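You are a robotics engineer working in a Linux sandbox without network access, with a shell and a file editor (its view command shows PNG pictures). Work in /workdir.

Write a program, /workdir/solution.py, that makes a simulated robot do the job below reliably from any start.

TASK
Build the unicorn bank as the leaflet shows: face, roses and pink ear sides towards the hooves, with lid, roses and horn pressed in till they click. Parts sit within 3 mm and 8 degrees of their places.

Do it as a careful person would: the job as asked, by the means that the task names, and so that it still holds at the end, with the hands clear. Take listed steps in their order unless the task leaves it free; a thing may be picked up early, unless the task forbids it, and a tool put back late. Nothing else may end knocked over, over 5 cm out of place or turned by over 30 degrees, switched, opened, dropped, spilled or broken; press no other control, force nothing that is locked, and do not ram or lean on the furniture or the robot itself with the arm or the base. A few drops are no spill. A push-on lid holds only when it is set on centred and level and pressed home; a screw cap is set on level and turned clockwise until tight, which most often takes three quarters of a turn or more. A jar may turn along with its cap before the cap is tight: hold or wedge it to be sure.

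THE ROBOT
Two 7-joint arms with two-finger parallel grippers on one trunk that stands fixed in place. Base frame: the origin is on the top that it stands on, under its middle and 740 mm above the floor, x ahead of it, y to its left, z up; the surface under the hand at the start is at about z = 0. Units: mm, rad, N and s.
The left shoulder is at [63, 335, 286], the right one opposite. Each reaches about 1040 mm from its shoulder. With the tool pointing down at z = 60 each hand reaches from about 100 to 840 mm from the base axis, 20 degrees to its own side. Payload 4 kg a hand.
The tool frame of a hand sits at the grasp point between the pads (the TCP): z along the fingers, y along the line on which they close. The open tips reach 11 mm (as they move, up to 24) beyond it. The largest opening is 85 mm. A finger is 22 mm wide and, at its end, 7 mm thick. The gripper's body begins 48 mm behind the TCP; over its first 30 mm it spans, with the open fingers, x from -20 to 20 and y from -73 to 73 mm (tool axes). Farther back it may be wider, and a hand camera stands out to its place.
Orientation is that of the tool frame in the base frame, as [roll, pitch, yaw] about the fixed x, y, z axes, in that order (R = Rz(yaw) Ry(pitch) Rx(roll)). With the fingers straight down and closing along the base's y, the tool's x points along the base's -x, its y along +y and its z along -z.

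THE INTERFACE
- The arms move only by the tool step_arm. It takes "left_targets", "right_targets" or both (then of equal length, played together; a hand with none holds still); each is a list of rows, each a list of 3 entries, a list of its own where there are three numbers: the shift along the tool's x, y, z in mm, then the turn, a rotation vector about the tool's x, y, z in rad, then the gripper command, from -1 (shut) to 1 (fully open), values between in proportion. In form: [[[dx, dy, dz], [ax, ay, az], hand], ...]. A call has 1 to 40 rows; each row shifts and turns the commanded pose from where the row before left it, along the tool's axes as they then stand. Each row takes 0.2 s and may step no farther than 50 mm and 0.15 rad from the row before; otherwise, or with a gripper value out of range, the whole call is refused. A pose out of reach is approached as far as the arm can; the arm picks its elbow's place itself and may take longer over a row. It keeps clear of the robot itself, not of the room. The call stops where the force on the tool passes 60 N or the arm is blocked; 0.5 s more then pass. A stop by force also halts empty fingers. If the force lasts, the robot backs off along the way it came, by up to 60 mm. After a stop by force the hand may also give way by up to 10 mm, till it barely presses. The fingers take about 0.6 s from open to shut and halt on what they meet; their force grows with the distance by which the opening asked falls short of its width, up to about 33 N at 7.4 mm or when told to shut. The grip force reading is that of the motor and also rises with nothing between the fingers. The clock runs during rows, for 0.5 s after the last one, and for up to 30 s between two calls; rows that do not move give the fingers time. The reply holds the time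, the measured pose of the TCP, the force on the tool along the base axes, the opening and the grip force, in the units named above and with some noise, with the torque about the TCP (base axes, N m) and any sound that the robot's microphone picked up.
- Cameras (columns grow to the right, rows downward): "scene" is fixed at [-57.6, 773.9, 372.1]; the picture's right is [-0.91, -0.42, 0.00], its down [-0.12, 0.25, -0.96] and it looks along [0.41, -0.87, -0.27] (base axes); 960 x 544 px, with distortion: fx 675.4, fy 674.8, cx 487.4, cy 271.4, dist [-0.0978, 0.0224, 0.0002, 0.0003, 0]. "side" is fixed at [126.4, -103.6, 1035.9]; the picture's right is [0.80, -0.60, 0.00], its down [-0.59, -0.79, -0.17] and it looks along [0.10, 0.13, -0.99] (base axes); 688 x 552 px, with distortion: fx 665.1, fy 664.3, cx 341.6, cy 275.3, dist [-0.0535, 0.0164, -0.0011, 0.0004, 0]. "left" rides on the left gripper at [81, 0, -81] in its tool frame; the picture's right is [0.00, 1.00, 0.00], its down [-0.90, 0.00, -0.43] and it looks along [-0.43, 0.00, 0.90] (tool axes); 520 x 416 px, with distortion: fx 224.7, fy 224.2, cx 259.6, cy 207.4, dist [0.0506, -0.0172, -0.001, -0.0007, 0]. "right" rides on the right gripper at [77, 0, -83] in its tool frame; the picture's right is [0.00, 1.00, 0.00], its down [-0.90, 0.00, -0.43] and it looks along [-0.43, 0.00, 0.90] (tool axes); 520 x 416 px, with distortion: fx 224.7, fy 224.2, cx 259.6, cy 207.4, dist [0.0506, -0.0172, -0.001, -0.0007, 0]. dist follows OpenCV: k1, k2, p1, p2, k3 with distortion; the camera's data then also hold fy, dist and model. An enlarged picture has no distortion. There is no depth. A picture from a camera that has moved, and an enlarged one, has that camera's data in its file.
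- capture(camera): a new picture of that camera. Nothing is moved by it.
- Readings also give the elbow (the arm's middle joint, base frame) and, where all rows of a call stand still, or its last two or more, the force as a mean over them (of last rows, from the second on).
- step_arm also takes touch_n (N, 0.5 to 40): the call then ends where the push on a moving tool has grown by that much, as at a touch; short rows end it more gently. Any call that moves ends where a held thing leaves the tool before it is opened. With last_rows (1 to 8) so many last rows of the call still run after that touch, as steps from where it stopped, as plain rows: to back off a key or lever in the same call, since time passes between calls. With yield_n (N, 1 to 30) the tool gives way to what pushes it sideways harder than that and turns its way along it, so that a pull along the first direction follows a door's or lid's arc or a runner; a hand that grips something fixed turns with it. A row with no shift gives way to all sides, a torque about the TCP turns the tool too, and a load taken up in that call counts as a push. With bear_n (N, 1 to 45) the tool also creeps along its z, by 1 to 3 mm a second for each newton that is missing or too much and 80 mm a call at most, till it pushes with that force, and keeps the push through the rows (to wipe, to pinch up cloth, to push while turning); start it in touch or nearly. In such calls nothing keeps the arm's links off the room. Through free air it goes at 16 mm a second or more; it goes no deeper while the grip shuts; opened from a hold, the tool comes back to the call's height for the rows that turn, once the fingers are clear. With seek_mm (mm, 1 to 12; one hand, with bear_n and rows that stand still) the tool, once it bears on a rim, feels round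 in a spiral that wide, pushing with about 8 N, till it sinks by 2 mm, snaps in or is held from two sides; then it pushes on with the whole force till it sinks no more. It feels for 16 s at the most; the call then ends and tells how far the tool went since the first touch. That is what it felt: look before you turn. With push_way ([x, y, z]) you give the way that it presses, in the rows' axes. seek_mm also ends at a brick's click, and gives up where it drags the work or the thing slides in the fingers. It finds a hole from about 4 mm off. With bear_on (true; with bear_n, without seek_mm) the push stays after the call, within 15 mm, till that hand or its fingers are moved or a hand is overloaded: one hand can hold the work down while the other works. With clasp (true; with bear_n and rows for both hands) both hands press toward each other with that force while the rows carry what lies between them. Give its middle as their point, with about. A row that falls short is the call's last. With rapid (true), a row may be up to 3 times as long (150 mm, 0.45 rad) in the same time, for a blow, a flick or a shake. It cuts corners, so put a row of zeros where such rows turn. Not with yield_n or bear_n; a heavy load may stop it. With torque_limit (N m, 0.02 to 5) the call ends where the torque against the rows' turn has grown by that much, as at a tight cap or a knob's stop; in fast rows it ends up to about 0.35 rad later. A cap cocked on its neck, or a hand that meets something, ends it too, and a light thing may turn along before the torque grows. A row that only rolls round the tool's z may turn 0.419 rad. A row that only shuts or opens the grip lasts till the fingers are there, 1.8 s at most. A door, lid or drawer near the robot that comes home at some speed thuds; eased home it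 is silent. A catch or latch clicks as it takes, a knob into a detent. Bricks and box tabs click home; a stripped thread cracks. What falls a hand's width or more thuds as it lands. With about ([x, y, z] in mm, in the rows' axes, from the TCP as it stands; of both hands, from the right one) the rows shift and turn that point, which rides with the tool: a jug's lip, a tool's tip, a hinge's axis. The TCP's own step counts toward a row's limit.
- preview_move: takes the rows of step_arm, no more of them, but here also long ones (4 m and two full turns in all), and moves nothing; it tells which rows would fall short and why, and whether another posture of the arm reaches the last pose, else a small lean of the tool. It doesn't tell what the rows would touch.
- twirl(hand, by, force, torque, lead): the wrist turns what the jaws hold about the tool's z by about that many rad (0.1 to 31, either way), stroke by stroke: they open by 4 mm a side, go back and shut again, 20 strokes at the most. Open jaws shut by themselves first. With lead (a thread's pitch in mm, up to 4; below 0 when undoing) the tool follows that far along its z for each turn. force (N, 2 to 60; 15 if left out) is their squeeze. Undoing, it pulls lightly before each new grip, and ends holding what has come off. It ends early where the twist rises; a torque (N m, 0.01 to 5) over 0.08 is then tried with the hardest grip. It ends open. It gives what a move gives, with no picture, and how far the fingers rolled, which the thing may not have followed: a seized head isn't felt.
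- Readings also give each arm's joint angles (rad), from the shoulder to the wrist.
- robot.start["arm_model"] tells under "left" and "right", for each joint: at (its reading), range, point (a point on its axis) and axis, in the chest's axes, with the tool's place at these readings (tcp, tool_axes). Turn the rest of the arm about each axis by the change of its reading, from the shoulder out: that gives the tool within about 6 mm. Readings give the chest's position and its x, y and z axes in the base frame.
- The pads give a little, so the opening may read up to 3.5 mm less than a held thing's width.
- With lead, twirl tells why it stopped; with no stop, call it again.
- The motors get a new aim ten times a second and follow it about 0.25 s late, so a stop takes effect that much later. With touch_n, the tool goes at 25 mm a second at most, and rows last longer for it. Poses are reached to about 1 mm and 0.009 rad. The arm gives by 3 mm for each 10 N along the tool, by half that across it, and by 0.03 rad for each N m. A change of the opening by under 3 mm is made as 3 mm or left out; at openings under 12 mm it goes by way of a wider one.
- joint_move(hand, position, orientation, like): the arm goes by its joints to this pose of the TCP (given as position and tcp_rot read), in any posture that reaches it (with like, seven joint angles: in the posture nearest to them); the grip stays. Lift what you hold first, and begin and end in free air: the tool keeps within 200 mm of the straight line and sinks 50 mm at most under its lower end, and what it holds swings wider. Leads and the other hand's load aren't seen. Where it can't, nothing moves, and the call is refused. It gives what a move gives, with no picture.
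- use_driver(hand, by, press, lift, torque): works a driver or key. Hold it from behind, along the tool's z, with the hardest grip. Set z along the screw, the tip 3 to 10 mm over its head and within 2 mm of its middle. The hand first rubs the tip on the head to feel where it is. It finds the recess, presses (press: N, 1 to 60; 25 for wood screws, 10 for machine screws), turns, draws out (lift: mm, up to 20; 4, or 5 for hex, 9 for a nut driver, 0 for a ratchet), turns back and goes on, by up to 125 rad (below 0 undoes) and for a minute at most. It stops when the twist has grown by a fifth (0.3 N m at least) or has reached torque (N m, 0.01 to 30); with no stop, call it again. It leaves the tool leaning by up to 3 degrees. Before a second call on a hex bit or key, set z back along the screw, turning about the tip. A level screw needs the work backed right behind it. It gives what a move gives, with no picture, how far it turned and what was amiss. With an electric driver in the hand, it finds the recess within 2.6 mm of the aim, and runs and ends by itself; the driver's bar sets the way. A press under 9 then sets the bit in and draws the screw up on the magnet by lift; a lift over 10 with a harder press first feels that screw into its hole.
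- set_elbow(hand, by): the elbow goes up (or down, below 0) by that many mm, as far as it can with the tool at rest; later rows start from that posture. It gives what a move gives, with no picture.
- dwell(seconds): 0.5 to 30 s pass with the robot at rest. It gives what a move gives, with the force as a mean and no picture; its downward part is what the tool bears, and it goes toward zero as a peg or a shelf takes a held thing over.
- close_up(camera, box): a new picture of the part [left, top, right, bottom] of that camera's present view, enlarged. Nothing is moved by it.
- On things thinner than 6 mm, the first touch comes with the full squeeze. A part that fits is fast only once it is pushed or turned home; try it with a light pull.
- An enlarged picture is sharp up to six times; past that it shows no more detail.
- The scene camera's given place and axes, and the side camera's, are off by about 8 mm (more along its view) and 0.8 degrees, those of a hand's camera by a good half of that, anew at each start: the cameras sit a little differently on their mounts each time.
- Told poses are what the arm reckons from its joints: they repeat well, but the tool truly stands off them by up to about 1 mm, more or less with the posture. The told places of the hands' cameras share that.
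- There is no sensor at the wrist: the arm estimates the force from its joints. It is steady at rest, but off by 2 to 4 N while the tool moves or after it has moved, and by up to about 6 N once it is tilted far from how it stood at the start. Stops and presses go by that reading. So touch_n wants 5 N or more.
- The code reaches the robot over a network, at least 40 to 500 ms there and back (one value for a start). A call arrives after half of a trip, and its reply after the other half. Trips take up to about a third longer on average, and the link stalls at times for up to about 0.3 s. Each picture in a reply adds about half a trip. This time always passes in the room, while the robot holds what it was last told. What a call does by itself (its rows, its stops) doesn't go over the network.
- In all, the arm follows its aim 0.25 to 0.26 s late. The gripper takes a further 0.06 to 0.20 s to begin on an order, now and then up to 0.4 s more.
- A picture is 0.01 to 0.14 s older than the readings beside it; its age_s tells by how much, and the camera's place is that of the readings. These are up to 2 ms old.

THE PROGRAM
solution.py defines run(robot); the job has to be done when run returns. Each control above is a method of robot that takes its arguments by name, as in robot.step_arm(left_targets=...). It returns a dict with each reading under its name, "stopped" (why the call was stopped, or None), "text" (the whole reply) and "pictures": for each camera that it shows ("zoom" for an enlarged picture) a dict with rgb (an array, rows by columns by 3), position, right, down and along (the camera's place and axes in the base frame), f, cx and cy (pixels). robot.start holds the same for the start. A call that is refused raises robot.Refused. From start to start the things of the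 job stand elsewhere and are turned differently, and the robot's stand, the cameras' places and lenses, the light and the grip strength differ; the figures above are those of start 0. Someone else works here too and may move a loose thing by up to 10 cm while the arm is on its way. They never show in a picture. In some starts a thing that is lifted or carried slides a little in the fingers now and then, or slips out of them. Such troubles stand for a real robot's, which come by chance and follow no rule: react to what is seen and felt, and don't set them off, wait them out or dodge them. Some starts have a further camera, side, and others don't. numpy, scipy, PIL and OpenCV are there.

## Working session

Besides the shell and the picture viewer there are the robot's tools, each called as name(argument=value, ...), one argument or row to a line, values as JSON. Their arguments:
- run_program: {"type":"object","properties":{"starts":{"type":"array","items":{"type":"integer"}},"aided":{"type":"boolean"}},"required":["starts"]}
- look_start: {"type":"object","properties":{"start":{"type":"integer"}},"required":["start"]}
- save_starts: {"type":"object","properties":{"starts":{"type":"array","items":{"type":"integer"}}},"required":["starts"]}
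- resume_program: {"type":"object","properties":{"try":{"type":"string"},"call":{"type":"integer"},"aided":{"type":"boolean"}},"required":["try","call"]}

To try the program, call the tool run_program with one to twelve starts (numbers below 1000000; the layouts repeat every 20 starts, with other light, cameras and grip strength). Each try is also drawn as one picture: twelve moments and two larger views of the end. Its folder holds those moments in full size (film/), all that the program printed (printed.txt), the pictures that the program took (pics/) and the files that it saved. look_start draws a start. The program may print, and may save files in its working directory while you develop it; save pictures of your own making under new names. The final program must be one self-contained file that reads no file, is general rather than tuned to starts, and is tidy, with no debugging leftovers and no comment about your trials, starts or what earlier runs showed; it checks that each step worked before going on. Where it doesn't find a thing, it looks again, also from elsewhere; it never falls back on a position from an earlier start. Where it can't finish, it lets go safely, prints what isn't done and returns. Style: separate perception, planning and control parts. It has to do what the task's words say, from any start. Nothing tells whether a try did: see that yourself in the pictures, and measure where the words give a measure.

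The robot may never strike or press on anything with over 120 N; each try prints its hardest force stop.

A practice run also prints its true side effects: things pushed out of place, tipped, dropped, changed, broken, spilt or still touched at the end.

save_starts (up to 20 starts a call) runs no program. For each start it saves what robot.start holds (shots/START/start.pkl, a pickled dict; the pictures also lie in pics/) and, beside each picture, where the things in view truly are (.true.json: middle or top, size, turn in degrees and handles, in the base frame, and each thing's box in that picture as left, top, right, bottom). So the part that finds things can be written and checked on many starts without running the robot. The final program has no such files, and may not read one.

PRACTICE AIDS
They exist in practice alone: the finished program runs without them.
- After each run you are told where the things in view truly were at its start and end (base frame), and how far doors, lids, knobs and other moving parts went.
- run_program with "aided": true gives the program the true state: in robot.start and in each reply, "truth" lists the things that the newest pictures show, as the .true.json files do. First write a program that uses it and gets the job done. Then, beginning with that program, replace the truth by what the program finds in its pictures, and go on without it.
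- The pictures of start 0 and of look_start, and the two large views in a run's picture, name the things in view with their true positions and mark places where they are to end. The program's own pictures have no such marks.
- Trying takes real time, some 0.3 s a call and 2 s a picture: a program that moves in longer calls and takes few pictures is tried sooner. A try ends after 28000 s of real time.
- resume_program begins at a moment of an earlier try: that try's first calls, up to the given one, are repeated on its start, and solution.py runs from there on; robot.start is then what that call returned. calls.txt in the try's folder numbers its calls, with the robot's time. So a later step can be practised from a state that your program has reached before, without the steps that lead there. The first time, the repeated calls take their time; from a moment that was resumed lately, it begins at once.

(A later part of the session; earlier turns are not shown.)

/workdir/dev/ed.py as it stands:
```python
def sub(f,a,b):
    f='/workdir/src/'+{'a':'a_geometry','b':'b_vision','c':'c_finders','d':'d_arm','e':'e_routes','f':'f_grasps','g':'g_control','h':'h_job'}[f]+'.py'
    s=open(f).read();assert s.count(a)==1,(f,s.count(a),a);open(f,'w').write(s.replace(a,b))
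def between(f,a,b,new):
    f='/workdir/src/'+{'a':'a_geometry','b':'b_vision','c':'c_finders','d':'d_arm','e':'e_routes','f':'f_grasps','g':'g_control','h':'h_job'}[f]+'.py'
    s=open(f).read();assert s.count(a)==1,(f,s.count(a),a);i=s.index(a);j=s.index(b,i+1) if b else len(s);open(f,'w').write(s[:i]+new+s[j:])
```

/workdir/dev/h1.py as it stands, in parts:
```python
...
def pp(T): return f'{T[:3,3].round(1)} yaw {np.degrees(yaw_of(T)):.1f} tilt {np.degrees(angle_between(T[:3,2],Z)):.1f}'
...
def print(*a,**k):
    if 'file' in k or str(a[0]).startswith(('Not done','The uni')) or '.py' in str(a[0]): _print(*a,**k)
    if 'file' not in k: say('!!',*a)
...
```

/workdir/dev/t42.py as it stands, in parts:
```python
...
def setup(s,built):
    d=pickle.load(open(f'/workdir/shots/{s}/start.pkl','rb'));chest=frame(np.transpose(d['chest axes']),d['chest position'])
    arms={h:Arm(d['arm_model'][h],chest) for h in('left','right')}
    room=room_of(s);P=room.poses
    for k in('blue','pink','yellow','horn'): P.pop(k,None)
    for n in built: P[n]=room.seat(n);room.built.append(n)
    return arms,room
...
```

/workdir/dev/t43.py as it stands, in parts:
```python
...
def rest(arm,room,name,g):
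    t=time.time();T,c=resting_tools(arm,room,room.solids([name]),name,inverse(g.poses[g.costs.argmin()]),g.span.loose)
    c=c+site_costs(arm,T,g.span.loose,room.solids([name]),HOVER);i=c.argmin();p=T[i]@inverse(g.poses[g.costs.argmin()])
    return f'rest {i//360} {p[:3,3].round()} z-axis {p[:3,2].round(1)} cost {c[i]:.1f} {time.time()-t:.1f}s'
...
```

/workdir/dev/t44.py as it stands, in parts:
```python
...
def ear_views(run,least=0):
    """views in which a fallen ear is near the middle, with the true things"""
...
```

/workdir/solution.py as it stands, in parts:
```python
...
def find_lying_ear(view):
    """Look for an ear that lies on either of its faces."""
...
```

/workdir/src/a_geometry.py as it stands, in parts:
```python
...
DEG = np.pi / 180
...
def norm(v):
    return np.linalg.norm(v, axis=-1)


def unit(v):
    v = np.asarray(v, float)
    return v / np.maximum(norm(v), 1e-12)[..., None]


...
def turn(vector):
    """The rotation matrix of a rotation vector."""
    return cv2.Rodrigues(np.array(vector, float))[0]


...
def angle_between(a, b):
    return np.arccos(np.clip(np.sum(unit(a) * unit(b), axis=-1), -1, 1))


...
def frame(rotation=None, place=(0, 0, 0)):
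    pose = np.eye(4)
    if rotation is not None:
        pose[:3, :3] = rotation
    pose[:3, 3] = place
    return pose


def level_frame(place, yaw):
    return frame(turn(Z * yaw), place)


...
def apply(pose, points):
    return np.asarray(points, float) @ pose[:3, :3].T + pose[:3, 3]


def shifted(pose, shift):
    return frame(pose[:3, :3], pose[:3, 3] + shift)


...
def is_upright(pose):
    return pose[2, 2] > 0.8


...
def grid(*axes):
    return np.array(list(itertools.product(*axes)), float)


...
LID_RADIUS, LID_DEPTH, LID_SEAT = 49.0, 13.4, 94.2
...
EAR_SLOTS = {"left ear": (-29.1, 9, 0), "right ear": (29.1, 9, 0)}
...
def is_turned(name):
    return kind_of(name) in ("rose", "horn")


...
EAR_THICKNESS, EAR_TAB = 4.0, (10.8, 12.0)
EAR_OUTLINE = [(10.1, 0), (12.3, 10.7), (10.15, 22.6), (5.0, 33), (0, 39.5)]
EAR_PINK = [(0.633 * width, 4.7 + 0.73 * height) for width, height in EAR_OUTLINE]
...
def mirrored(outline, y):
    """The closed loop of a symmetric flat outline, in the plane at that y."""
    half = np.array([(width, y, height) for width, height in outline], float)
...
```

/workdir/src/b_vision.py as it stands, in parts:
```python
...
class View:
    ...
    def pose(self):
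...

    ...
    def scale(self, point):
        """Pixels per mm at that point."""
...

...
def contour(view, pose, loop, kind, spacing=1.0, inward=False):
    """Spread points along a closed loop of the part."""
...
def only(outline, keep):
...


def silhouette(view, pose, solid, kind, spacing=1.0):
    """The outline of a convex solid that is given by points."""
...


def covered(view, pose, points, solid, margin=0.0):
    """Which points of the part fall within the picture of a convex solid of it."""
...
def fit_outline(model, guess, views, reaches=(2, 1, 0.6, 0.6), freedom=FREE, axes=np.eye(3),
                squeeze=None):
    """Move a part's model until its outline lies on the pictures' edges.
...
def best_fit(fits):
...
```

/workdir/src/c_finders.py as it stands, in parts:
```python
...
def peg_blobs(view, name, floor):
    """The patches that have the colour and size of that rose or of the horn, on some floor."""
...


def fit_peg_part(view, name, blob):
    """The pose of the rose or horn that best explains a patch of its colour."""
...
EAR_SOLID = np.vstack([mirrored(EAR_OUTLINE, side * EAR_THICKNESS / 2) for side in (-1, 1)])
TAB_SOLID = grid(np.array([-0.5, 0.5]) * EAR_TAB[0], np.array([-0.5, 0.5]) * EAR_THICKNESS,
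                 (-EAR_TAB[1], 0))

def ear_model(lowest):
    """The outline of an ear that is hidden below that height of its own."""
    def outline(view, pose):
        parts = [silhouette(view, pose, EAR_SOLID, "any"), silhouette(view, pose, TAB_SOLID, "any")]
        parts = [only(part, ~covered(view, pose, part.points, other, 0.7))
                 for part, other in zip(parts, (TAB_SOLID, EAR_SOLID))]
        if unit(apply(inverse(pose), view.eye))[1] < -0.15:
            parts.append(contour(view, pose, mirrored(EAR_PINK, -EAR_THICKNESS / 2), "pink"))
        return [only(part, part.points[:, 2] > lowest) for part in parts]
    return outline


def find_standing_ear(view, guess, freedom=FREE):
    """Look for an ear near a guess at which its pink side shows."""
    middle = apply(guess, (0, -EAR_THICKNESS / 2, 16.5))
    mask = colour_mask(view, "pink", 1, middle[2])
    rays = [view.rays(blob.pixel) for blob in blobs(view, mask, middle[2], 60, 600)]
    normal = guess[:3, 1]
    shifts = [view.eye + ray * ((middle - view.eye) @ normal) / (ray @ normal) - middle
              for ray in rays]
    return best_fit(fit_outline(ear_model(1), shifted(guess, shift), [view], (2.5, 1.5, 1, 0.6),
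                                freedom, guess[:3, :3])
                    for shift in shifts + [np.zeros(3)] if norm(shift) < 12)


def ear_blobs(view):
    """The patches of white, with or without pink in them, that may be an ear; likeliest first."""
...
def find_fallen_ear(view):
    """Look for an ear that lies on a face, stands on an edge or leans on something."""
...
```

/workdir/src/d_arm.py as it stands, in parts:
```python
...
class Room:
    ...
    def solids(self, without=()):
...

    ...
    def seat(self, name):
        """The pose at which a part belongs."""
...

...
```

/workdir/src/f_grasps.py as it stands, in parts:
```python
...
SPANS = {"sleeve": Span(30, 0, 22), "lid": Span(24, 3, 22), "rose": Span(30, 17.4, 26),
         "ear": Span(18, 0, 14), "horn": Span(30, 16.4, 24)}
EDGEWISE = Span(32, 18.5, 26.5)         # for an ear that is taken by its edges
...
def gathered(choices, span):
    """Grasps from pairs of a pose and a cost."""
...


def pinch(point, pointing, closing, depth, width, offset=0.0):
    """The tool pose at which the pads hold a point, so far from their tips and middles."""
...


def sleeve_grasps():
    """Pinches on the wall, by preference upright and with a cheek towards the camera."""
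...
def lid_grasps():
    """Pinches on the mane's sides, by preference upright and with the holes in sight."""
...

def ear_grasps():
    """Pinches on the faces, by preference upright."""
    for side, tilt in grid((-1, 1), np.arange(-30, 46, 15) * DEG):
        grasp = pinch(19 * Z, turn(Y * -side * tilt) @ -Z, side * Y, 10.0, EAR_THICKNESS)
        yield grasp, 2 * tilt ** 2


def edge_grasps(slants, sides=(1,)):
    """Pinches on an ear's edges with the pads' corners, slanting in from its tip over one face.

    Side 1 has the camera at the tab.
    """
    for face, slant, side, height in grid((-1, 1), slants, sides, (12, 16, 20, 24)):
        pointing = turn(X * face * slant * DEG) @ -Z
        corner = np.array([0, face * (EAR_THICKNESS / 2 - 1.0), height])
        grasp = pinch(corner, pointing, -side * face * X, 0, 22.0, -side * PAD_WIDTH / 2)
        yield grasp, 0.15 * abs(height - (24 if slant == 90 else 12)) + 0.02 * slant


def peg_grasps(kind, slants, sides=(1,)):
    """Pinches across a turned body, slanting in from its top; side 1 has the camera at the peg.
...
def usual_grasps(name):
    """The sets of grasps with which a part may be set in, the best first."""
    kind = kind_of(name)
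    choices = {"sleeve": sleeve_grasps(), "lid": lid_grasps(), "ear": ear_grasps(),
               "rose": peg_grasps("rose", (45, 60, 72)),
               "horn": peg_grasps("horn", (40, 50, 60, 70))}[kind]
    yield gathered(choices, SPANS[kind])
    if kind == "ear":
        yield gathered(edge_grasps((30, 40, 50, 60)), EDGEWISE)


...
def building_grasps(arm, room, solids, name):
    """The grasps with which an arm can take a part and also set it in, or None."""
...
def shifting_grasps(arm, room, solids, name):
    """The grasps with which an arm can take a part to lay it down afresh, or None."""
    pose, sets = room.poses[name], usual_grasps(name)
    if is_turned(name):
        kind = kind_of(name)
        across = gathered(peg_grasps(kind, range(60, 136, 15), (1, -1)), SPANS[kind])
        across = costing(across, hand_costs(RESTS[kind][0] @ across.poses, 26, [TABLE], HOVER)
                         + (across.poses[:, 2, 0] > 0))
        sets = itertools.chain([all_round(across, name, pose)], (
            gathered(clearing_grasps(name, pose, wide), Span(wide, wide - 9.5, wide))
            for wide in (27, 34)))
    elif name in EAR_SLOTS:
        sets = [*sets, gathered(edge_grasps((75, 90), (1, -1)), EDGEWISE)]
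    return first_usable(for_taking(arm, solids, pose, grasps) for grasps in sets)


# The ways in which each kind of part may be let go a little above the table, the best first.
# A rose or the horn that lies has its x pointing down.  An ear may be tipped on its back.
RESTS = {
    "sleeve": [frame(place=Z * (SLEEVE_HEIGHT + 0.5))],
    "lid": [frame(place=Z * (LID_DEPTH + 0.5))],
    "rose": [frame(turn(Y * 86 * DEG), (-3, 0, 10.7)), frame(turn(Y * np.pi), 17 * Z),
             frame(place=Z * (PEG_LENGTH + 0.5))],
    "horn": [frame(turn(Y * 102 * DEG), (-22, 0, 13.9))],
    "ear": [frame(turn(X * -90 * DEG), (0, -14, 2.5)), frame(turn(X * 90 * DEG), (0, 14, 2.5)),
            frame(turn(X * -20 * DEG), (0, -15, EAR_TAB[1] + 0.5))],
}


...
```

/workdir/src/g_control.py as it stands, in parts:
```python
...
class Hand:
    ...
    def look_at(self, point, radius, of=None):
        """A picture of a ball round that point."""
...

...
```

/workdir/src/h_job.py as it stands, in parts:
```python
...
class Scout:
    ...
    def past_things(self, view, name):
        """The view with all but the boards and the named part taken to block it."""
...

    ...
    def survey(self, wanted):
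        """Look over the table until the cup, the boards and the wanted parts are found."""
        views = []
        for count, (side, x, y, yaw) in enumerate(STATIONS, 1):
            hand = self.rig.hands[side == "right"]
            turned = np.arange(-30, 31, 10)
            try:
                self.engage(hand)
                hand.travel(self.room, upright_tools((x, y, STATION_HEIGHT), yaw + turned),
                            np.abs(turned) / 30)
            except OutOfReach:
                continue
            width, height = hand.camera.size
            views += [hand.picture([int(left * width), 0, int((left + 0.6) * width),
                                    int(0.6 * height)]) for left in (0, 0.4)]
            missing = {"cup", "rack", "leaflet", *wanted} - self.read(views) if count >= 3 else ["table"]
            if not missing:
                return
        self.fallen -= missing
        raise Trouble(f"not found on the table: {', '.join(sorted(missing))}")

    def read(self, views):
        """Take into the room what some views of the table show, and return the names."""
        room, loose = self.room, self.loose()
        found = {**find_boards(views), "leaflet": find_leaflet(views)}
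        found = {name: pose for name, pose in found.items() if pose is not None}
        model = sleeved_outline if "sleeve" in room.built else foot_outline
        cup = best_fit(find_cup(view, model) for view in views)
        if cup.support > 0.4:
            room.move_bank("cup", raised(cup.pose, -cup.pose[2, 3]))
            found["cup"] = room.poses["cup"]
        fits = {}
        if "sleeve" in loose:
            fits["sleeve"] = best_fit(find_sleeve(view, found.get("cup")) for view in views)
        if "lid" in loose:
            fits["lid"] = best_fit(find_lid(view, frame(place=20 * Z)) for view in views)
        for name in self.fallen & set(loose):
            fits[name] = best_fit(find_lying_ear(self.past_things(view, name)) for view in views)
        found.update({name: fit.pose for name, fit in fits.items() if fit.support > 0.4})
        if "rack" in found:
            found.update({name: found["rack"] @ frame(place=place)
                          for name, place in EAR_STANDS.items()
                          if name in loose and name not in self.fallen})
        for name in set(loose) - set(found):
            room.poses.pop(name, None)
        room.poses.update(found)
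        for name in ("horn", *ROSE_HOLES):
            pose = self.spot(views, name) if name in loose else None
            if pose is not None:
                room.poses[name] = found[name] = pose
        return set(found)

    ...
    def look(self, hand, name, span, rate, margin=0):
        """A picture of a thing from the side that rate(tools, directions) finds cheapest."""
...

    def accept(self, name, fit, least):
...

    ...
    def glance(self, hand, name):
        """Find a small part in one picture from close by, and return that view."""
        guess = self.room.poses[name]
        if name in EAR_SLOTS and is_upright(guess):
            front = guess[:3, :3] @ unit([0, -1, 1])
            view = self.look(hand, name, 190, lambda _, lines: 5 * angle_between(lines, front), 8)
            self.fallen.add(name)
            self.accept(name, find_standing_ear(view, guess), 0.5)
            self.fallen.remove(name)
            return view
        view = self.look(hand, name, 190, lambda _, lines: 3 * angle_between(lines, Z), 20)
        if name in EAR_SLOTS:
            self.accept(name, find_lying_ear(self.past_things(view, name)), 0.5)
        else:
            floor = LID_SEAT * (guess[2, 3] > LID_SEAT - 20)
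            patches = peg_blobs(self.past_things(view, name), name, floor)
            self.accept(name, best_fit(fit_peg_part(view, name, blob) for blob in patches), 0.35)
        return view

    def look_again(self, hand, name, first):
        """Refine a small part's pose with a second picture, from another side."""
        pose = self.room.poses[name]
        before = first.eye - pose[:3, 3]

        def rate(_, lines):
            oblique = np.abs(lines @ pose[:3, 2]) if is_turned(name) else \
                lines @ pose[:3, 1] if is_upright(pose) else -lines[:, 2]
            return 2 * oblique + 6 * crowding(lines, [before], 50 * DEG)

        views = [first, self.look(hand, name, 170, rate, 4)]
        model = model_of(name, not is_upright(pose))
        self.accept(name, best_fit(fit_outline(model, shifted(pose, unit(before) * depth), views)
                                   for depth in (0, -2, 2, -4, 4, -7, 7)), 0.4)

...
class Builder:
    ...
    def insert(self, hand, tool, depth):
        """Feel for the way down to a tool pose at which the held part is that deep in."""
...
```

```bash
cd /workdir; cat dev/h1.py dev/x13.py dev/x14.py dev/t44.py dev/t46.py; cat dev/st.sh; cat dev/lib.py
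```

```text
import pickle,time,traceback,functools
np.set_printoptions(precision=2,suppress=True,linewidth=170)
def pp(T): return f'{T[:3,3].round(1)} yaw {np.degrees(yaw_of(T)):.1f} tilt {np.degrees(angle_between(T[:3,2],Z)):.1f}'
TRUTH=[];HELD=[];LOG=[];N=[0];B=[None];T0=time.time();OUT=open('trace.txt','w')
def say(*a): print(f'{N[0]:4d}',*a,file=OUT,flush=True)
_print=print
def print(*a,**k):
    if 'file' in k or str(a[0]).startswith(('Not done','The uni')) or '.py' in str(a[0]): _print(*a,**k)
    if 'file' not in k: say('!!',*a)
_call=Rig.call
def call(self,control,**k):
    try: r=_call(self,control,**k)
    except Refusal as e: say('   refused',str(e)[:70]);raise
    N[0]+=1
    if r.get('truth') and r.get('pictures'): TRUTH.append((N[0],r['truth']['things'] if isinstance(r['truth'],dict) else r['truth']))
    extra=[l[:250] for l in r['text'].split('\n') if not l.startswith(('time','left_','right_','chest','stops so','left joints','right joints','truth','head pan'))]
    if control!='close_up' and extra: say('   #',control,[e.replace('the force on the tool changed by as much as was asked','TOUCH')[:(40 if 'as much as' in e else 250)] for e in extra])
    return r
Rig.call=call
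_pic=Hand.picture
def pic(self,box,of=None):
    v=_pic(self,box,of);LOG.append((N[0],self.side,self.camera.mount,v.blockers,self.pose,self.opening,self.camera.calibrated));return v
Hand.picture=pic
ROUTE=[None];ROUTED=[]
_rt=routes_to
def routes_to(*a):
    ROUTE[0]=(a[0].arm.__dict__,[tuple(s) for s in a[0].solids],a[0].spheres,a[1:6],[tuple(s) for s in a[6]])
    return _rt(*a)
def state():
    b=B[0];return dict(n=N[0],poses={k:v.copy() for k,v in b.room.poses.items()},built=list(b.room.built),clicked=set(b.clicked),done=set(b.done),fallen=set(b.scout.fallen),parked=[h.side for h in b.scout.parked],hands=[(h.camera.mount,h.camera.calibrated,h.aim,h.asked,h.held,h.grip,h.hover,h.posture,None if h.span is None else tuple(h.span)) for h in b.rig.hands])
STATES=[]
def wrapm(cls,name,after=None,before=None):
    f=getattr(cls,name)
    @functools.wraps(f)
    def g(self,*a,**k):
        if before: before(self,*a,**k)
        try: r=f(self,*a,**k)
        except OutOfReach:
            if name=='travel' and len(ROUTED)<4: ROUTED.append(1);pickle.dump(ROUTE[0],open(f'route{N[0]}.pkl','wb'))
            raise
        if after: after(r,self,*a,**k)
        return r
    setattr(cls,name,g)
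def mark(label): return lambda self,*a,**k:(STATES.append((label,state())),say(label,*[getattr(x,'side',x) for x in a if isinstance(x,(str,Hand,list))],f'[{time.time()-T0:.0f}s]'))
for m in('advance','pick','lay_down','set_in','check','press'): wrapm(Builder,m,before=mark(m))
wrapm(Hand,'travel')
wrapm(Scout,'survey',before=mark('survey'))
wrapm(Scout,'read',after=lambda r,s,v:say('read',len(v),'; '.join(f'{k} {s.room.poses[k][:3,3].round().astype(int)}'+(f' {np.degrees(yaw_of(s.room.poses[k])):.0f}' if k in('cup','rack','lid') else '') for k in sorted(r))))
wrapm(Scout,'accept',before=lambda s,n,f,l:say(' fit',n,pp(f.pose),f.pose[:3,2] if is_turned(n) else '',round(f.support,2),terr(n,f.pose) if TRUTH else ''))
_cf=Scout.confirm
def cf(s,h,n):
    p=s.room.poses[n];g=inverse(p)@raised(h.aim,-HOVER);say(' grasp',g[:3,3]+g[:3,2]*23,'point',g[:3,2],'cam',g[:3,0],'tilt',round(np.degrees(angle_between(h.aim[:3,2],-Z))))
    _cf(s,h,n);say(' confirm',difference(p,s.room.poses[n])[:3])
Scout.confirm=cf
_sq=squeezed;SH=[1]
def squeezed(p,w,s): SH[0]=s;return _sq(p,w,s)
_fh=fit_held
def fit_held(view,name,guess,op):
    HELD.append((N[0],name,guess));tool=view.tool;f=_fh(view,name,guess,op);d=difference(inverse(tool)@guess,inverse(tool)@f.pose);say(' held',name,d[:3],np.degrees(d[3:]).round(1),f'op {op} sh {SH[0]:.2f}',round(f.support,2));return f
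_ss=seen_in_seat
def seen_in_seat(view,name,seat):
    p=_ss(view,name,seat);say(' seated',name,None if p is None else colour_share(view,name,seat) if is_turned(name) else (difference(seat,p)[:3],np.degrees(difference(seat,p)[3:])));return p
def ax(t): c=unit(t[:3,1]*[1,1,0]);return np.array([np.cross(c,Z),c,Z])
wrapm(Builder,'peck',after=lambda r,s,h,t,d:say(' peck',r,'depth',round(d,1),'off',(ax(t)@difference(t,h.pose)[:3]).round(1),'open',h.opening))
def tn(name): return {'rose':'peg rose','ear':'foam ear','lid':'maned','sleeve':'face sleeve','horn':'horn','cup':'bank cup'}[kind_of(name)]
def terr(name,pose):
    if not TRUTH: return None
    c=apply(pose,{'rose':(0,0,2.5),'horn':(0,0,24.25),'ear':(0,0,13.75),'lid':(0,0,5.6),'sleeve':(0,0,-42.5),'cup':(0,-8,45)}[kind_of(name)])
    d=[np.array(t['centre'])-c for _,T in TRUTH[-2:] for t in T if tn(name) in t['name'] and 'rack' not in t['name'] and 'block' not in t['name']]
    return min(d,key=norm).round(1) if d else None
def ins(s,h,t,d):
    a,b=terr(h.held,h.pose@h.grip),terr('lid',s.room.poses['lid']) if 'lid' in s.room.built else terr('cup',s.room.poses['cup'])
    say(' insert slant',round(np.degrees(angle_between(t[:3,2],-Z))),*([] if a is None or b is None else ['true-est part',(ax(t)@a).round(1),'bank',(ax(t)@b).round(1)]))
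wrapm(Builder,'insert',before=ins)
wrapm(Builder,'sound',after=lambda r,s,h,t,d:say(' sounded',round(r[2,3]-t[2,3],1)))
wrapm(Hand,'leave',before=lambda h:h.hover is not None and h.hover-h.aim[2,3]>3 and say(' leave',h.side,'open',h.opening,h.reading('finger_force'),'tips',round(h.pose[2,3]+h.pose[2,2]*fingertip(h.opening),1),h.force))
for fn in('building_grasps','shifting_grasps'):
    def mk(f,fn):
        def g(*a):
            t=time.time();r=f(*a);say(' ',fn,None if r is None else (len(r[1]),round(float(min(r[1])),1),r.span.wide),f'{time.time()-t:.1f}s');return r
        return g
    globals()[fn]=mk(globals()[fn],fn)
_init=Builder.__init__
RESUME=None
def init(self,robot):
    if RESUME:
        run_dir,n=RESUME;s=int(run_dir.split('start')[1]);now=dict(robot.start)
        class R: start=pickle.load(open(f'/workdir/runs/{run_dir}/start.pkl','rb'))
        _init(self,R);self.rig.robot=robot;self.rig.readings.update(now);pickle.dump(R.start,open('start.pkl','wb'))
        st=[x for _,x in pickle.load(open(f'/workdir/runs/{run_dir}/states.pkl','rb')) if x['n']==n][0];N[0]=n
        self.room.poses,self.room.built,self.clicked,self.done,self.scout.fallen=st['poses'],st['built'],st['clicked'],st['done'],st['fallen']
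        self.scout.parked={h for h in self.rig.hands if h.side in st['parked']}
        for h,x in zip(self.rig.hands,st['hands']): h.camera.mount,h.camera.calibrated,h.aim,h.asked,h.held,h.grip,h.hover=x[:7];h.span=Span(*x[8]) if len(x)>8 and x[8] else SPANS[kind_of(h.held)] if h.held else None
    else:
        _init(self,robot);pickle.dump({k:v for k,v in robot.start.items()},open('start.pkl','wb'))
    B[0]=self
Builder.__init__=init
_run=run
def run(robot):
    try: _run(robot)
    except Exception: print(traceback.format_exc()[-500:])
    finally:
        STATES.append(('end',state()));pickle.dump(LOG,open('log.pkl','wb'));pickle.dump((TRUTH,HELD),open('truth.pkl','wb'));pickle.dump(STATES,open('states.pkl','wb'));say('end',f'[{time.time()-T0:.0f}s]')
DROP=['sleeve','lid','left ear','right ear']
RNG=[None]
_fol=Hand.follow
def follow(self,route,goal):
    if self.held in DROP:
        DROP.remove(self.held)
        RNG[0]=RNG[0] or np.random.default_rng(int(abs(self.pose[0,3])*1000))
        a=self.posture;far=distance(self.arm.place(route[0])[0],self.pose);f=min(1,RNG[0].uniform(10,130)/max(far,1))
        self.swing_to(a+(route[0]-a)*f);say('DROP',self.held,(self.pose@self.grip)[:3,3].round())
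        o=self.asked;self.set_opening(self.opening+14);self.rest(3);self.set_opening(o)
        raise Trouble('dropped')
    return _fol(self,route,goal)
Hand.follow=follow
for n in ROSE_HOLES: SMALL_PARTS.remove(n)
_build=Builder.build
def build(self):
    self.done|=set(ROSE_HOLES);_build(self)
Builder.build=build
from lib import *
import time
def ear_views(run,least=0):
    """views in which a fallen ear is near the middle, with the true things"""
    V=run_views('/workdir/runs/'+run);T,_=pickle.load(open(f'/workdir/runs/{run}/truth.pkl','rb'));T=dict(T);out=[]
    S=pickle.load(open(f'/workdir/runs/{run}/states.pkl','rb'))
    for n,v in V.items():
        for t in T.get(n,[]):
            if 'foam ear' in t['name'] and t['tilt']>20 and v.holds(v.project(np.array(t['centre'],float)),25) and v.sees(np.array([t['centre']],float))[0]:
                st=[x for _,x in S if x['n']<=n][-1];out.append((n,v,t,st))
    return out
if __name__=='__main__':
  ims=[]
  for s in (41,42,43,44):
    seen=set()
    for n,v,t,st in sorted(ear_views(f'034_start{s}'),key=lambda x:-x[1].scale(np.array(x[2]['centre']))*(x[1].scale(np.array(x[2]['centre']))<1.5)):
        key=tuple(np.round(np.array(t['centre'])/15))
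        if key in seen: continue
        seen.add(key);c=np.array(t['centre'],float);u=v.project(c);print(s,n,t['centre'],t['tilt'],t['yaw'],round(v.scale(c),2))
        im=cv2.getRectSubPix(cv2.imread(v.file),(110,110),tuple(map(float,u)));ims.append(cv2.resize(im,(190,190),interpolation=cv2.INTER_CUBIC))
  cv2.imwrite('/workdir/dev/v.png',np.hstack(ims[:8]))
from t44 import *
E=[(n,v) for n,v,t,st in ear_views('034_start44') if t['centre'][2]==2 and v.scale(np.array(t['centre']))>2]
M=ear_model(-np.inf);ims=[]
for a,b in((585,588),(760,763)):
    V=[dict(E)[a],dict(E)[b]];f=find_fallen_ear(V[0]);g=fit_outline(M,f.pose,V);print(pp(g.pose),g.support,g.pose[:3,1])
    p=g.pose.copy();tip=unit(p[:3,2]*[1,1,0]);y=Z*np.sign(p[2,1]);p=frame(np.column_stack([np.cross(y,tip),y,tip]),p[:3,3]*[1,1,0]+2*Z)
    g=fit_outline(M,p,V,(1.5,1,.6,.6),STANDING);print(pp(g.pose),g.support)
    for v in V:
        for o in M(v,g.pose):
            off,ok=find_edges(v,v.project(apply(g.pose,o.points)),o,4);off=off/v.scale(g.pose[:3,3])
            print(o.kind,[f'{lo}:{np.median(off[k]):.2f}' for lo,hi in((-13,-11.9),(-11.9,-.1),(-.1,.1),(.1,10),(10,22),(22,33),(33,40)) for k in[ok&(o.points[:,2]>lo)&(o.points[:,2]<=hi)] if k.any()])
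        ims.append(draw(v,[(M,g.pose)],1.5)[100:-100,150:-150])
cv2.imwrite('/workdir/dev/v.png',np.hstack([cv2.resize(i,(480,424)) for i in ims[:2]]))
#!/bin/bash
# st.sh run from to [width]: key lines, repeated ones dropped
awk -v a=${2:-0} -v b=${3:-9999} '$1+0>=a && $1+0<=b' runs/$1/trace.txt | grep "insert\|peck\|!!\|held\|stopped\|lay_down\|grasps\|heard\|grasp \|refused" | grep -v "TOUCH\|as much\|force on the tool\|the fo'\|heard: snap'" | sed -e 's/  */ /g' -e 's/\[ /[/g' -e 's/ \]/]/g' -e 's/depth [0-9.]* //; s/peck False off/x/; s/; the commanded pose.*//; s/ cam \[[^]]*\]//' | awk '{if($2=="x"){printf "%s%s%s ",$3,","$4,","$5; p=1} else {if(p)print ""; p=0; print}}' | cut -c1-${4:-130}
import glob,sys,pickle,json,os
_ns=globals()
for _f in sorted(glob.glob('/workdir/src/[a-y]_*.py')): exec(compile(open(_f).read(),_f,'exec'),_ns)
sys.path.insert(0,'/workdir/dev')
from mont import mont
def tool_of(r,h): return frame(Rotation.from_euler('xyz',r[h+'_tcp_rot']).as_matrix(),r[h+'_position'])
def cams(s):
    d=pickle.load(open(f'/workdir/shots/{s}/start.pkl','rb'))
    return {h:Camera(d['pictures'][h],tool_of(d,h)) for h in('left','right')}
def truth(s):
    T={}
    for f in glob.glob(f'/workdir/shots/{s%20}/pics/*.true.json'):
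        for t in json.load(open(f))['things']: T[(t['name'],tuple(t['centre']))]=t
    return list(T.values())
def true(s,name): return [t for t in truth(s) if name in t['name'] and 'board' not in t['name'].replace(name,'')]
def draw(view,items,k=1):
    im=np.clip(view.rgb[...,::-1],0,255).astype(np.uint8).copy()
    if k!=1: im=cv2.resize(im,None,fx=k,fy=k,interpolation=cv2.INTER_CUBIC)
    for model,pose in items:
        for o in model(view,pose):
            P=apply(pose,o.points);u=(view.project(P)+.5)*k-.5
            for (a,b),s in zip(u,view.sees(P)):
                if 0<=a<im.shape[1]-1 and 0<=b<im.shape[0]-1: im[int(round(b)),int(round(a))]=(0,255,0) if s else (0,0,255)
    return im
def pp(T): return f'{T[:3,3].round(2)} yaw {np.degrees(yaw_of(T)):.1f} tilt {np.degrees(angle_between(T[:3,2],Z)):.1f}'
np.set_printoptions(precision=3,suppress=True,linewidth=170)
SURVEYS={int(f.split('start')[1].split('/')[0]):f for f in sorted(glob.glob('/workdir/runs/0[01][09]_start*/survey.pkl'))}
def told_tool(p,c): return frame(np.column_stack([p[k] for k in('right','down','along')]),p['position'])@inverse(c.mount)
def survey(s):
    C=cams(s);L=pickle.load(open(SURVEYS[s],'rb'))
    return [(l[0],l[1],View(l[2],C[l[1]],told_tool(l[2],C[l[1]]),[(t,finger_boxes(o)) for t,o in l[3]]),l[4] if len(l)>4 else None) for l in L]
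def tpose(t): return level_frame(t['centre'],t['yaw']*DEG)
def run_views(run):
    """views of a run by call number"""
    s=int(run.split('start')[1].split('/')[0]);LOG=pickle.load(open(run+'/log.pkl','rb'));files=sorted(glob.glob(run+'/pics/*_zoom.png'),key=lambda f:int(os.path.basename(f).split('_')[0]))[-len(LOG):];out={}
    def pic(f):
        d=json.load(open(f[:-4]+'.json'));d=d.get('camera',d);d['rgb']=cv2.imread(f)[...,::-1];return d
    import copy
    st=pickle.load(open(run+'/start.pkl' if os.path.exists(run+'/start.pkl') else f'/workdir/shots/{s}/start.pkl','rb'))
    C={h:Camera(st['pictures'][h],tool_of(st,h)) for h in('left','right')}
    for l,f in zip(LOG,files):
        c=copy.copy(C[l[1]]);p=pic(f)
        if len(l)==6:   # old logs: correction to the told camera pose
            u,_,vt=np.linalg.svd(np.column_stack([p[k] for k in("right","down","along")]));c.mount=inverse(l[4])@frame(u@vt,p['position'])@l[2];c.calibrated=not np.allclose(l[2],np.eye(4))
        else: c.mount=l[2];c.calibrated=l[6]
        v=View(p,c,l[4],[]);v.blockers=l[3];v.opening=l[5];v.file=f;v.side=l[1];out[l[0]]=v
    return out
```

```bash
cd /workdir/dev; cat > t47.py <<'E'
from t44 import *
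def face_model(view,pose):
    eye=unit(apply(inverse(pose),view.eye));side=np.sign(eye[1])
    w,d=EAR_TAB;loop=mirrored([(w/2,-d),(w/2,0)]+EAR_OUTLINE,side*EAR_THICKNESS/2)
    parts=[contour(view,pose,loop,'any')]
    if eye[1]<-.15: parts.append(contour(view,pose,mirrored(EAR_PINK,-EAR_THICKNESS/2),'pink'))
    return parts
def both(view,pose):
    return ear_model(-np.inf)(view,pose)+face_model(view,pose)[:1]
for s in (41,42,43,44):
    E=[(n,v,t) for n,v,t,st in ear_views(f'034_start{s}') if v.scale(np.array(t['centre']))>2]
    print(s,[(n,t['centre'],t['tilt']) for n,v,t in E][:14])
    k=0
    for (a,va,t),(b,vb,t2) in zip(E,E[1:]):
        if b-a>4 or norm(np.array(t['centre'])-t2['centre'])>1 or angle_between(va.eye-t['centre'],vb.eye-t['centre'])<.5: continue
        k+=1
        if k>3: break
        f=find_fallen_ear(va)
        for nm,M in(('sil',ear_model(-np.inf)),('face',face_model),('both',both)):
            g=best_fit(fit_outline(M,shifted(f.pose,unit(va.eye-f.pose[:3,3])*d),[va,vb]) for d in (0,-2,2,-4,4,-7,7))
            print(a,b,nm,pp(g.pose),round(g.support,2),g.pose[:3,1],'err',apply(g.pose,13.75*Z)-t['centre'],t['tilt'])
E
python3 t47.py
```

```text
41 [(493, [374.0, -138.0, 12.0], 99), (506, [374.0, -138.0, 12.0], 99), (519, [374.0, -138.0, 12.0], 99), (740, [374.0, -138.0, 12.0], 99), (807, [374.0, -138.0, 12.0], 99)]
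42 [(387, [321.0, -78.0, 28.0], 94), (427, [316.0, 12.0, 12.0], 99), (429, [316.0, 12.0, 12.0], 99), (461, [321.0, -78.0, 28.0], 94), (513, [316.0, 12.0, 12.0], 99), (516, [316.0, 12.0, 12.0], 99), (520, [316.0, 12.0, 12.0], 99), (530, [305.0, 12.0, 7.0], 102), (549, [305.0, 12.0, 7.0], 102), (559, [305.0, 12.0, 7.0], 102), (579, [305.0, 12.0, 7.0], 102), (612, [305.0, 12.0, 7.0], 102), (628, [321.0, -78.0, 28.0], 94), (641, [305.0, 12.0, 7.0], 102)]
513 516 sil [316.71  -0.54  13.79] yaw -86.5 tilt 98.5 0.68 [ 0.998  0.057 -0.004] err [-0.071  1.037 -0.238] 99
513 516 face [316.64  -0.72  13.74] yaw -86.9 tilt 98.4 0.73 [0.998 0.057 0.003] err [-0.135  0.857 -0.259] 99
513 516 both [316.68  -0.65  13.79] yaw -86.8 tilt 98.3 0.7 [0.998 0.058 0.001] err [-0.109  0.928 -0.205] 99
516 520 sil [317.47   0.8   13.1 ] yaw -86.9 tilt 99.1 0.65 [0.998 0.062 0.006] err [ 0.648  2.351 -1.067] 99
516 520 face [317.91   0.8   12.91] yaw -86.9 tilt 99.4 0.69 [0.997 0.074 0.017] err [ 0.941  2.333 -1.348] 99
516 520 both [317.85   0.94  12.95] yaw -87.0 tilt 99.2 0.68 [0.997 0.074 0.018] err [ 0.886  2.474 -1.253] 99
43 [(346, [368.0, 83.0, 12.0], 99), (390, [339.0, -36.0, 16.0], 102), (407, [339.0, -36.0, 16.0], 102), (472, [339.0, -36.0, 16.0], 102), (503, [368.0, 83.0, 12.0], 99), (537, [368.0, 83.0, 12.0], 99), (547, [368.0, 83.0, 12.0], 99), (549, [368.0, 83.0, 12.0], 99), (579, [368.0, 83.0, 12.0], 99), (644, [339.0, -36.0, 16.0], 102), (675, [339.0, -36.0, 16.0], 102), (706, [368.0, 83.0, 12.0], 99), (722, [368.0, 83.0, 12.0], 99), (754, [368.0, 83.0, 12.0], 99)]
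44 [(532, [344.0, -68.0, 12.0], 99), (545, [344.0, -68.0, 12.0], 99), (557, [344.0, -68.0, 12.0], 99), (564, [344.0, -68.0, 12.0], 99), (564, [328.0, -131.0, 15.0], 73), (566, [328.0, -131.0, 15.0], 73), (569, [328.0, -131.0, 15.0], 73), (585, [450.0, -385.0, 2.0], 90), (588, [450.0, -385.0, 2.0], 90), (592, [450.0, -385.0, 2.0], 90), (602, [450.0, -385.0, 2.0], 90), (605, [450.0, -385.0, 2.0], 90), (608, [450.0, -385.0, 2.0], 90), (618, [450.0, -386.0, 2.0], 90)]
564 566 sil [345.1  -55.8    9.71] yaw 84.3 tilt 81.0 0.76 [-0.996  0.09   0.011] err [15.898 61.675 -3.133] 73
564 566 face [345.2  -54.64  14.68] yaw 84.5 tilt 83.7 0.63 [-0.996  0.09   0.007] err [15.982 62.745  1.188] 73
564 566 both [345.13 -55.32  15.43] yaw 84.5 tilt 89.3 0.67 [-0.996  0.089  0.007] err [15.91  61.982  0.6  ] 73
585 588 sil [ 449.57 -399.26    2.26] yaw 173.3 tilt 85.1 0.73 [-0.11  -0.084  0.99 ] err [-0.336 -0.563  1.439] 90
585 588 face [ 449.53 -398.76    1.55] yaw -178.5 tilt 89.8 0.73 [ 0.03  -0.004  1.   ] err [-0.417 -0.009 -0.394] 90
585 588 both [ 449.55 -398.78    1.81] yaw 177.1 tilt 83.8 0.66 [-0.042 -0.108  0.993] err [-0.32  -0.117  1.304] 90
588 592 sil [ 449.59 -398.79    2.26] yaw 173.3 tilt 84.8 0.71 [-0.114 -0.089  0.99 ] err [-0.372 -0.097  1.499] 90
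588 592 face [ 449.54 -398.55    1.65] yaw -178.7 tilt 89.6 0.7 [ 0.028 -0.007  1.   ] err [-0.384  0.203 -0.263] 90
588 592 both [ 449.59 -398.5     2.  ] yaw 178.2 tilt 88.2 0.7 [-0.027 -0.031  0.999] err [-0.34   0.242  0.43 ] 90
```

```bash
cd /workdir; cat > dev/e50.py <<'E'
import sys;sys.path.insert(0,'dev')
from ed import *
between('c','def ear_model(lowest):','def find_standing_ear','''EAR_FACE = [(EAR_TAB[0] / 2, -EAR_TAB[1]), (EAR_TAB[0] / 2, 0), *EAR_OUTLINE]


def ear_model(lowest):
    """The outline of an ear that is hidden below that height of its own.

    Of one that lies flat only the upper face counts, since its edges are in the shade.
    """
    def outline(view, pose):
        facing = unit(apply(inverse(pose), view.eye))[1]
        if abs(pose[2, 1]) > 0.7 and facing * pose[2, 1] > 0:
            face = mirrored(EAR_FACE, np.sign(facing) * EAR_THICKNESS / 2)
            parts = [contour(view, pose, face, "any")]
        else:
            parts = [silhouette(view, pose, solid, "any") for solid in (EAR_SOLID, TAB_SOLID)]
            parts = [only(part, ~covered(view, pose, part.points, other, 0.7))
                     for part, other in zip(parts, (TAB_SOLID, EAR_SOLID))]
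        if facing < -0.15:
            parts.append(contour(view, pose, mirrored(EAR_PINK, -EAR_THICKNESS / 2), "pink"))
        return [only(part, part.points[:, 2] > lowest) for part in parts]
    return outline


def ear_front(pose):
    """The direction from which an ear is best seen: its pink side, unless that faces down."""
    return unit(pose[:3, 1] * (1 if pose[2, 1] > 0.3 else -1) + Z)


''')
sub('h','''        views = []
        for count, (side''','''        views = []
        for name in self.fallen & set(wanted):
            self.room.poses.pop(name, None)
        for count, (side''')
sub('h','''            missing = {"cup", "rack", "leaflet", *wanted} - self.read(views) if count >= 3 else ["table"]
            if not missing:
                return
''','''            for name in self.fallen & set(wanted) - set(self.room.poses):
                self.seek_ear(hand, name, views[-2:])
            missing = {"cup", "rack", "leaflet", *wanted} - (self.read(views) if count >= 3 else set())
            if not missing:
                return
''')
sub('h','''    def read(self, views):''','''    def seek_ear(self, hand, name, views):
        """Enlarge the white patches in some views of this hand until one is a fallen ear."""
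        tried = []
        for blob in [blob for view in views for blob in ear_blobs(self.past_things(view, name))]:
            if len(tried) < 8 and all(norm(blob.place - place) > 15 for place in tried):
                tried.append(blob.place)
                fit = find_fallen_ear(self.past_things(hand.look_at(blob.place, 45), name))
                if fit.support > 0.6:
                    return self.accept(name, fit, 0)

    def read(self, views):''')
sub('h','''        for name in self.fallen & set(loose):
            fits[name] = best_fit(find_lying_ear(self.past_things(view, name)) for view in views)
''','')
sub('h','''        for name in set(loose) - set(found):
            room.poses.pop''','''        found.update({name: room.poses[name] for name in self.fallen & set(room.poses)})
        for name in set(loose) - set(found):
            room.poses.pop''')
between('h','        if name in EAR_SLOTS and is_upright(guess):','    def look_again','''        if name in EAR_SLOTS:
            front = ear_front(guess)
            view = self.look(hand, name, 190, lambda _, lines: 5 * angle_between(lines, front), 14)
            fit = find_standing_ear(view, guess) if is_upright(guess) else best_fit([])
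            self.fallen.discard(name)
            if fit.support < 0.5:
                self.fallen.add(name)
                fit = find_fallen_ear(self.past_things(view, name))
            self.accept(name, fit, 0.5)
            return view
        view = self.look(hand, name, 190, lambda _, lines: 3 * angle_between(lines, Z), 20)
        floor = LID_SEAT * (guess[2, 3] > LID_SEAT - 20)
        patches = peg_blobs(self.past_things(view, name), name, floor)
        self.accept(name, best_fit(fit_peg_part(view, name, blob) for blob in patches), 0.35)
        return view

''')
sub('h','''            oblique = np.abs(lines @ pose[:3, 2]) if is_turned(name) else \\
                lines @ pose[:3, 1] if is_upright(pose) else -lines[:, 2]
''','''            oblique = np.abs(lines @ pose[:3, 2]) if is_turned(name) else -lines @ ear_front(pose)
''')
between('f','def ear_grasps():','def edge_grasps','''def ear_grasps(tilts):
    """Pinches on the faces, by preference deep and from the tip."""
    for side, tilt, depth in grid((-1, 1), np.array(tilts) * DEG, (10, 4)):
        grasp = pinch(19 * Z, turn(Y * -side * tilt) @ -Z, side * Y, depth, EAR_THICKNESS)
        yield grasp, 2 * tilt ** 2 + 0.1 * (10 - depth)


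''')
sub('f','''"ear": ear_grasps(),
               "rose"''','''
               "ear": ear_grasps(range(-60, 61, 15)), "rose"''')
sub('f','''        sets = [*sets, gathered(edge_grasps((75, 90), (1, -1)), EDGEWISE)]''','''        sets = [gathered(ear_grasps(range(-105, 106, 15)), SPANS["ear"]),
                gathered(edge_grasps(range(30, 91, 15), (1, -1)), EDGEWISE)]''')
sub('f','''            frame(turn(X * -20 * DEG), (0, -15, EAR_TAB[1] + 0.5))],''','''            frame(turn(Y * 99 * DEG), (-14, 0, 14.5)), frame(turn(Y * -99 * DEG), (14, 0, 14.5)),
            frame(turn(X * -20 * DEG), (0, -15, EAR_TAB[1] + 0.5))],''')
E
python3 dev/e50.py; grep -n "ear_grasps" -B2 -A3 src/f_grasps.py | sed -n 8,30p; cat dev/t43.py dev/t42.py
```

```text
151-    kind = kind_of(name)
152-    choices = {"sleeve": sleeve_grasps(), "lid": lid_grasps(), 
153:               "ear": ear_grasps(range(-60, 61, 15)), "rose": peg_grasps("rose", (45, 60, 72)),
154-               "horn": peg_grasps("horn", (40, 50, 60, 70))}[kind]
155-    yield gathered(choices, SPANS[kind])
156-    if kind == "ear":
--
234-            for wide in (27, 34)))
235-    elif name in EAR_SLOTS:
236:        sets = [gathered(ear_grasps(range(-105, 106, 15)), SPANS["ear"]),
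237-                gathered(edge_grasps(range(30, 91, 15), (1, -1)), EDGEWISE)]
238-    return first_usable(for_taking(arm, solids, pose, grasps) for grasps in sets)
239-
from t42 import *
def rest(arm,room,name,g):
    t=time.time();T,c=resting_tools(arm,room,room.solids([name]),name,inverse(g.poses[g.costs.argmin()]),g.span.loose)
    c=c+site_costs(arm,T,g.span.loose,room.solids([name]),HOVER);i=c.argmin();p=T[i]@inverse(g.poses[g.costs.argmin()])
    return f'rest {i//360} {p[:3,3].round()} z-axis {p[:3,2].round(1)} cost {c[i]:.1f} {time.time()-t:.1f}s'
def at(run,name,n):
    S=pickle.load(open(f'/workdir/runs/{run}/states.pkl','rb'));d=pickle.load(open(f'/workdir/runs/{run}/start.pkl','rb'));chest=frame(np.transpose(d['chest axes']),d['chest position'])
    st=[x for l,x in S if x['n']<=n and name in x['poses'] and name not in x['built'] and abs(x['poses'][name][2,2]-1)>1e-9][-1]
    room=Room();room.poses=st['poses'];room.built=st['built'];print(run,name,st['n'],room.poses[name][:3,3].round(),room.poses[name][:3,2].round(1))
    for h in('left','right'):
        arm=Arm(d['arm_model'][h],chest);t=time.time();b=building_grasps(arm,room,room.solids([name]),name);g=shifting_grasps(arm,room,room.solids([name]),name)
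        print('  ',h,info(b),info(g),round(time.time()-t,1),g and rest(arm,room,name,g))
if __name__=='__main__':
    for a in sys.argv[1:]: r,name,n=a.split(':');at(r,name,int(n))
from lib import *
from t21 import room_of
import time
def setup(s,built):
    d=pickle.load(open(f'/workdir/shots/{s}/start.pkl','rb'));chest=frame(np.transpose(d['chest axes']),d['chest position'])
    arms={h:Arm(d['arm_model'][h],chest) for h in('left','right')}
    room=room_of(s);P=room.poses
    for k in('blue','pink','yellow','horn'): P.pop(k,None)
    for n in built: P[n]=room.seat(n);room.built.append(n)
    return arms,room
def info(g): return None if g is None else (len(g.costs),round(float(g.costs.min()),1),g.span.wide,(g.poses[g.costs.argmin()][:3,2]).round(2))
if __name__=='__main__':
  for s in (17,6,19):
    arms,room=setup(s,('sleeve','lid','blue','pink','yellow'));P=room.poses;arm=arms['right']
    for name in EAR_SLOTS:
        t=time.time();g=for_setting(arm,room,room.solids([name]),name,gathered(edge_grasps(),EDGEWISE))
        print(s,name,[(int(round(np.degrees(np.arcsin(p[1,2])))),round(c,1)) for p,c in zip(g.poses,g.costs.tolist())],round(time.time()-t,1))
    for k in (0,1):
        for yaw in (0,1.5,3,4.5):
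            P['left ear']=level_frame((300,-370,-.5),yaw)@RESTS['ear'][k];t=time.time()
            print(k,yaw,info(building_grasps(arm,room,room.solids(['left ear']),'left ear')),info(shifting_grasps(arm,room,room.solids(['left ear']),'left ear')),round(time.time()-t,1))
```

```bash
cd /workdir; python3 - <<'E'
import sys;sys.path.insert(0,'dev')
from ed import *
between('f','    choices = {"sleeve": sleeve_grasps()','    yield gathered(choices','''    choices = {"sleeve": sleeve_grasps(), "lid": lid_grasps(),
               "rose": peg_grasps("rose", (45, 60, 72)), "ear": ear_grasps(range(-60, 61, 15)),
               "horn": peg_grasps("horn", (40, 50, 60, 70))}[kind]
''')
E
cd dev; cat > t48.py <<'E'
from t43 import *
for s in (17,6):
    arms,room=setup(s,('sleeve','lid','blue','pink','yellow'));P=room.poses;arm=arms['right']
    for name in EAR_SLOTS:
      if name=='right ear': P['left ear']=room.seat('left ear');room.built.append('left ear')
      for k in (0,1,2,3):
        out=[]
        for yaw in (0,1.5,3,4.5):
            P[name]=level_frame((300,-370,-.5),yaw)@RESTS['ear'][k];t=time.time()
            b=building_grasps(arm,room,room.solids([name]),name)
            if b is None:
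                g=shifting_grasps(arm,room,room.solids([name]),name);out.append('shift '+(rest(arm,room,name,g) if g else 'NONE'))
            else: out.append(f'{b.span.wide} {b.costs.min():.1f} {np.degrees(angle_between(b.poses[b.costs.argmin()][:3,2],-Z)):.0f}')
        print(s,name,k,out)
E
python3 t48.py
```

```text
17 left ear 0 ['32 4.5 30', 'shift NONE', 'shift NONE', '32 4.8 30']
17 left ear 1 ['shift rest 1 [ 333. -357.    2.] z-axis [0.9 0.5 0. ] cost 15.0 1.6s', '32 9.9 40', '32 9.6 40', 'shift NONE']
17 left ear 2 ['shift rest 4 [ 295. -350.   12.] z-axis [ 0.3 -0.   0.9] cost 13.7 1.6s', 'shift rest 4 [ 295. -385.   12.] z-axis [ 0.3 -0.   0.9] cost 13.6 1.6s', 'shift rest 2 [ 359. -385.   15.] z-axis [-1.   0.  -0.2] cost 20.9 1.5s', 'shift rest 2 [ 298. -343.   14.] z-axis [ 0.9 -0.5 -0.2] cost 20.6 1.6s']
17 left ear 3 ['shift rest 3 [ 415. -364.   15.] z-axis [ 0.   1.  -0.2] cost 16.0 1.2s', 'shift rest 3 [ 298. -357.   14.] z-axis [ 0.9  0.5 -0.2] cost 15.9 1.4s', '18 7.4 45', '18 7.1 45']
17 right ear 0 ['32 4.6 30', 'shift NONE', 'shift NONE', '32 4.9 30']
17 right ear 1 ['shift rest 1 [ 333. -357.    2.] z-axis [0.9 0.5 0. ] cost 14.9 1.3s', '32 9.9 40', '32 9.6 40', 'shift NONE']
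17 right ear 2 ['shift rest 4 [ 295. -350.   12.] z-axis [ 0.3 -0.   0.9] cost 13.7 1.3s', 'shift rest 4 [ 295. -385.   12.] z-axis [ 0.3 -0.   0.9] cost 13.6 1.3s', 'shift rest 2 [ 359. -385.   15.] z-axis [-1.   0.  -0.2] cost 20.9 1.5s', 'shift rest 2 [ 298. -343.   14.] z-axis [ 0.9 -0.5 -0.2] cost 20.6 1.6s']
17 right ear 3 ['shift rest 3 [ 415. -364.   15.] z-axis [ 0.   1.  -0.2] cost 15.8 1.6s', 'shift rest 3 [ 298. -357.   14.] z-axis [ 0.9  0.5 -0.2] cost 15.8 1.6s', '18 6.7 60', '18 6.9 60']
6 left ear 0 ['32 5.9 40', 'shift NONE', 'shift NONE', '32 4.9 30']
6 left ear 1 ['shift rest 1 [ 380. -364.    2.] z-axis [0. 1. 0.] cost 12.5 1.3s', '32 7.5 30', '32 8.6 40', 'shift NONE']
6 left ear 2 ['shift rest 4 [ 295. -385.   12.] z-axis [ 0.3 -0.   0.9] cost 13.7 1.4s', 'shift rest 2 [ 303. -397.   15.] z-axis [ 0.5  0.9 -0.2] cost 21.1 1.3s', 'shift rest 2 [ 359. -385.   15.] z-axis [-1.   0.  -0.2] cost 20.9 1.3s', 'shift rest 2 [ 298. -378.   14.] z-axis [ 0.9 -0.5 -0.2] cost 20.7 1.3s']
6 left ear 3 ['shift rest 3 [ 359. -385.   15.] z-axis [-1.   0.  -0.2] cost 22.9 1.3s', 'shift rest 3 [ 298. -392.   14.] z-axis [ 0.9  0.5 -0.2] cost 22.8 1.3s', 'shift rest 4 [ 302. -398.   12.] z-axis [0.2 0.3 0.9] cost 14.4 1.3s', 'shift rest 3 [ 303. -397.   15.] z-axis [ 0.5  0.9 -0.2] cost 23.1 1.3s']
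6 right ear 0 ['32 6.3 40', 'shift NONE', 'shift NONE', '32 5.0 30']
6 right ear 1 ['shift rest 1 [ 380. -364.    2.] z-axis [0. 1. 0.] cost 12.5 1.5s', '32 7.5 30', '32 8.5 40', 'shift NONE']
6 right ear 2 ['18 7.7 45', '18 8.0 45', 'shift rest 2 [ 415. -399.   15.] z-axis [ 0.   1.  -0.2] cost 14.3 1.5s', 'shift rest 2 [ 296. -385.   14.] z-axis [ 1.   0.  -0.2] cost 14.3 1.5s']
6 right ear 3 ['shift rest 3 [ 359. -385.   15.] z-axis [-1.   0.  -0.2] cost 22.9 1.5s', 'shift rest 3 [ 298. -392.   14.] z-axis [ 0.9  0.5 -0.2] cost 22.8 1.5s', 'shift rest 4 [ 302. -398.   12.] z-axis [0.2 0.3 0.9] cost 14.5 1.5s', 'shift rest 3 [ 303. -397.   15.] z-axis [ 0.5  0.9 -0.2] cost 23.1 1.5s']
```

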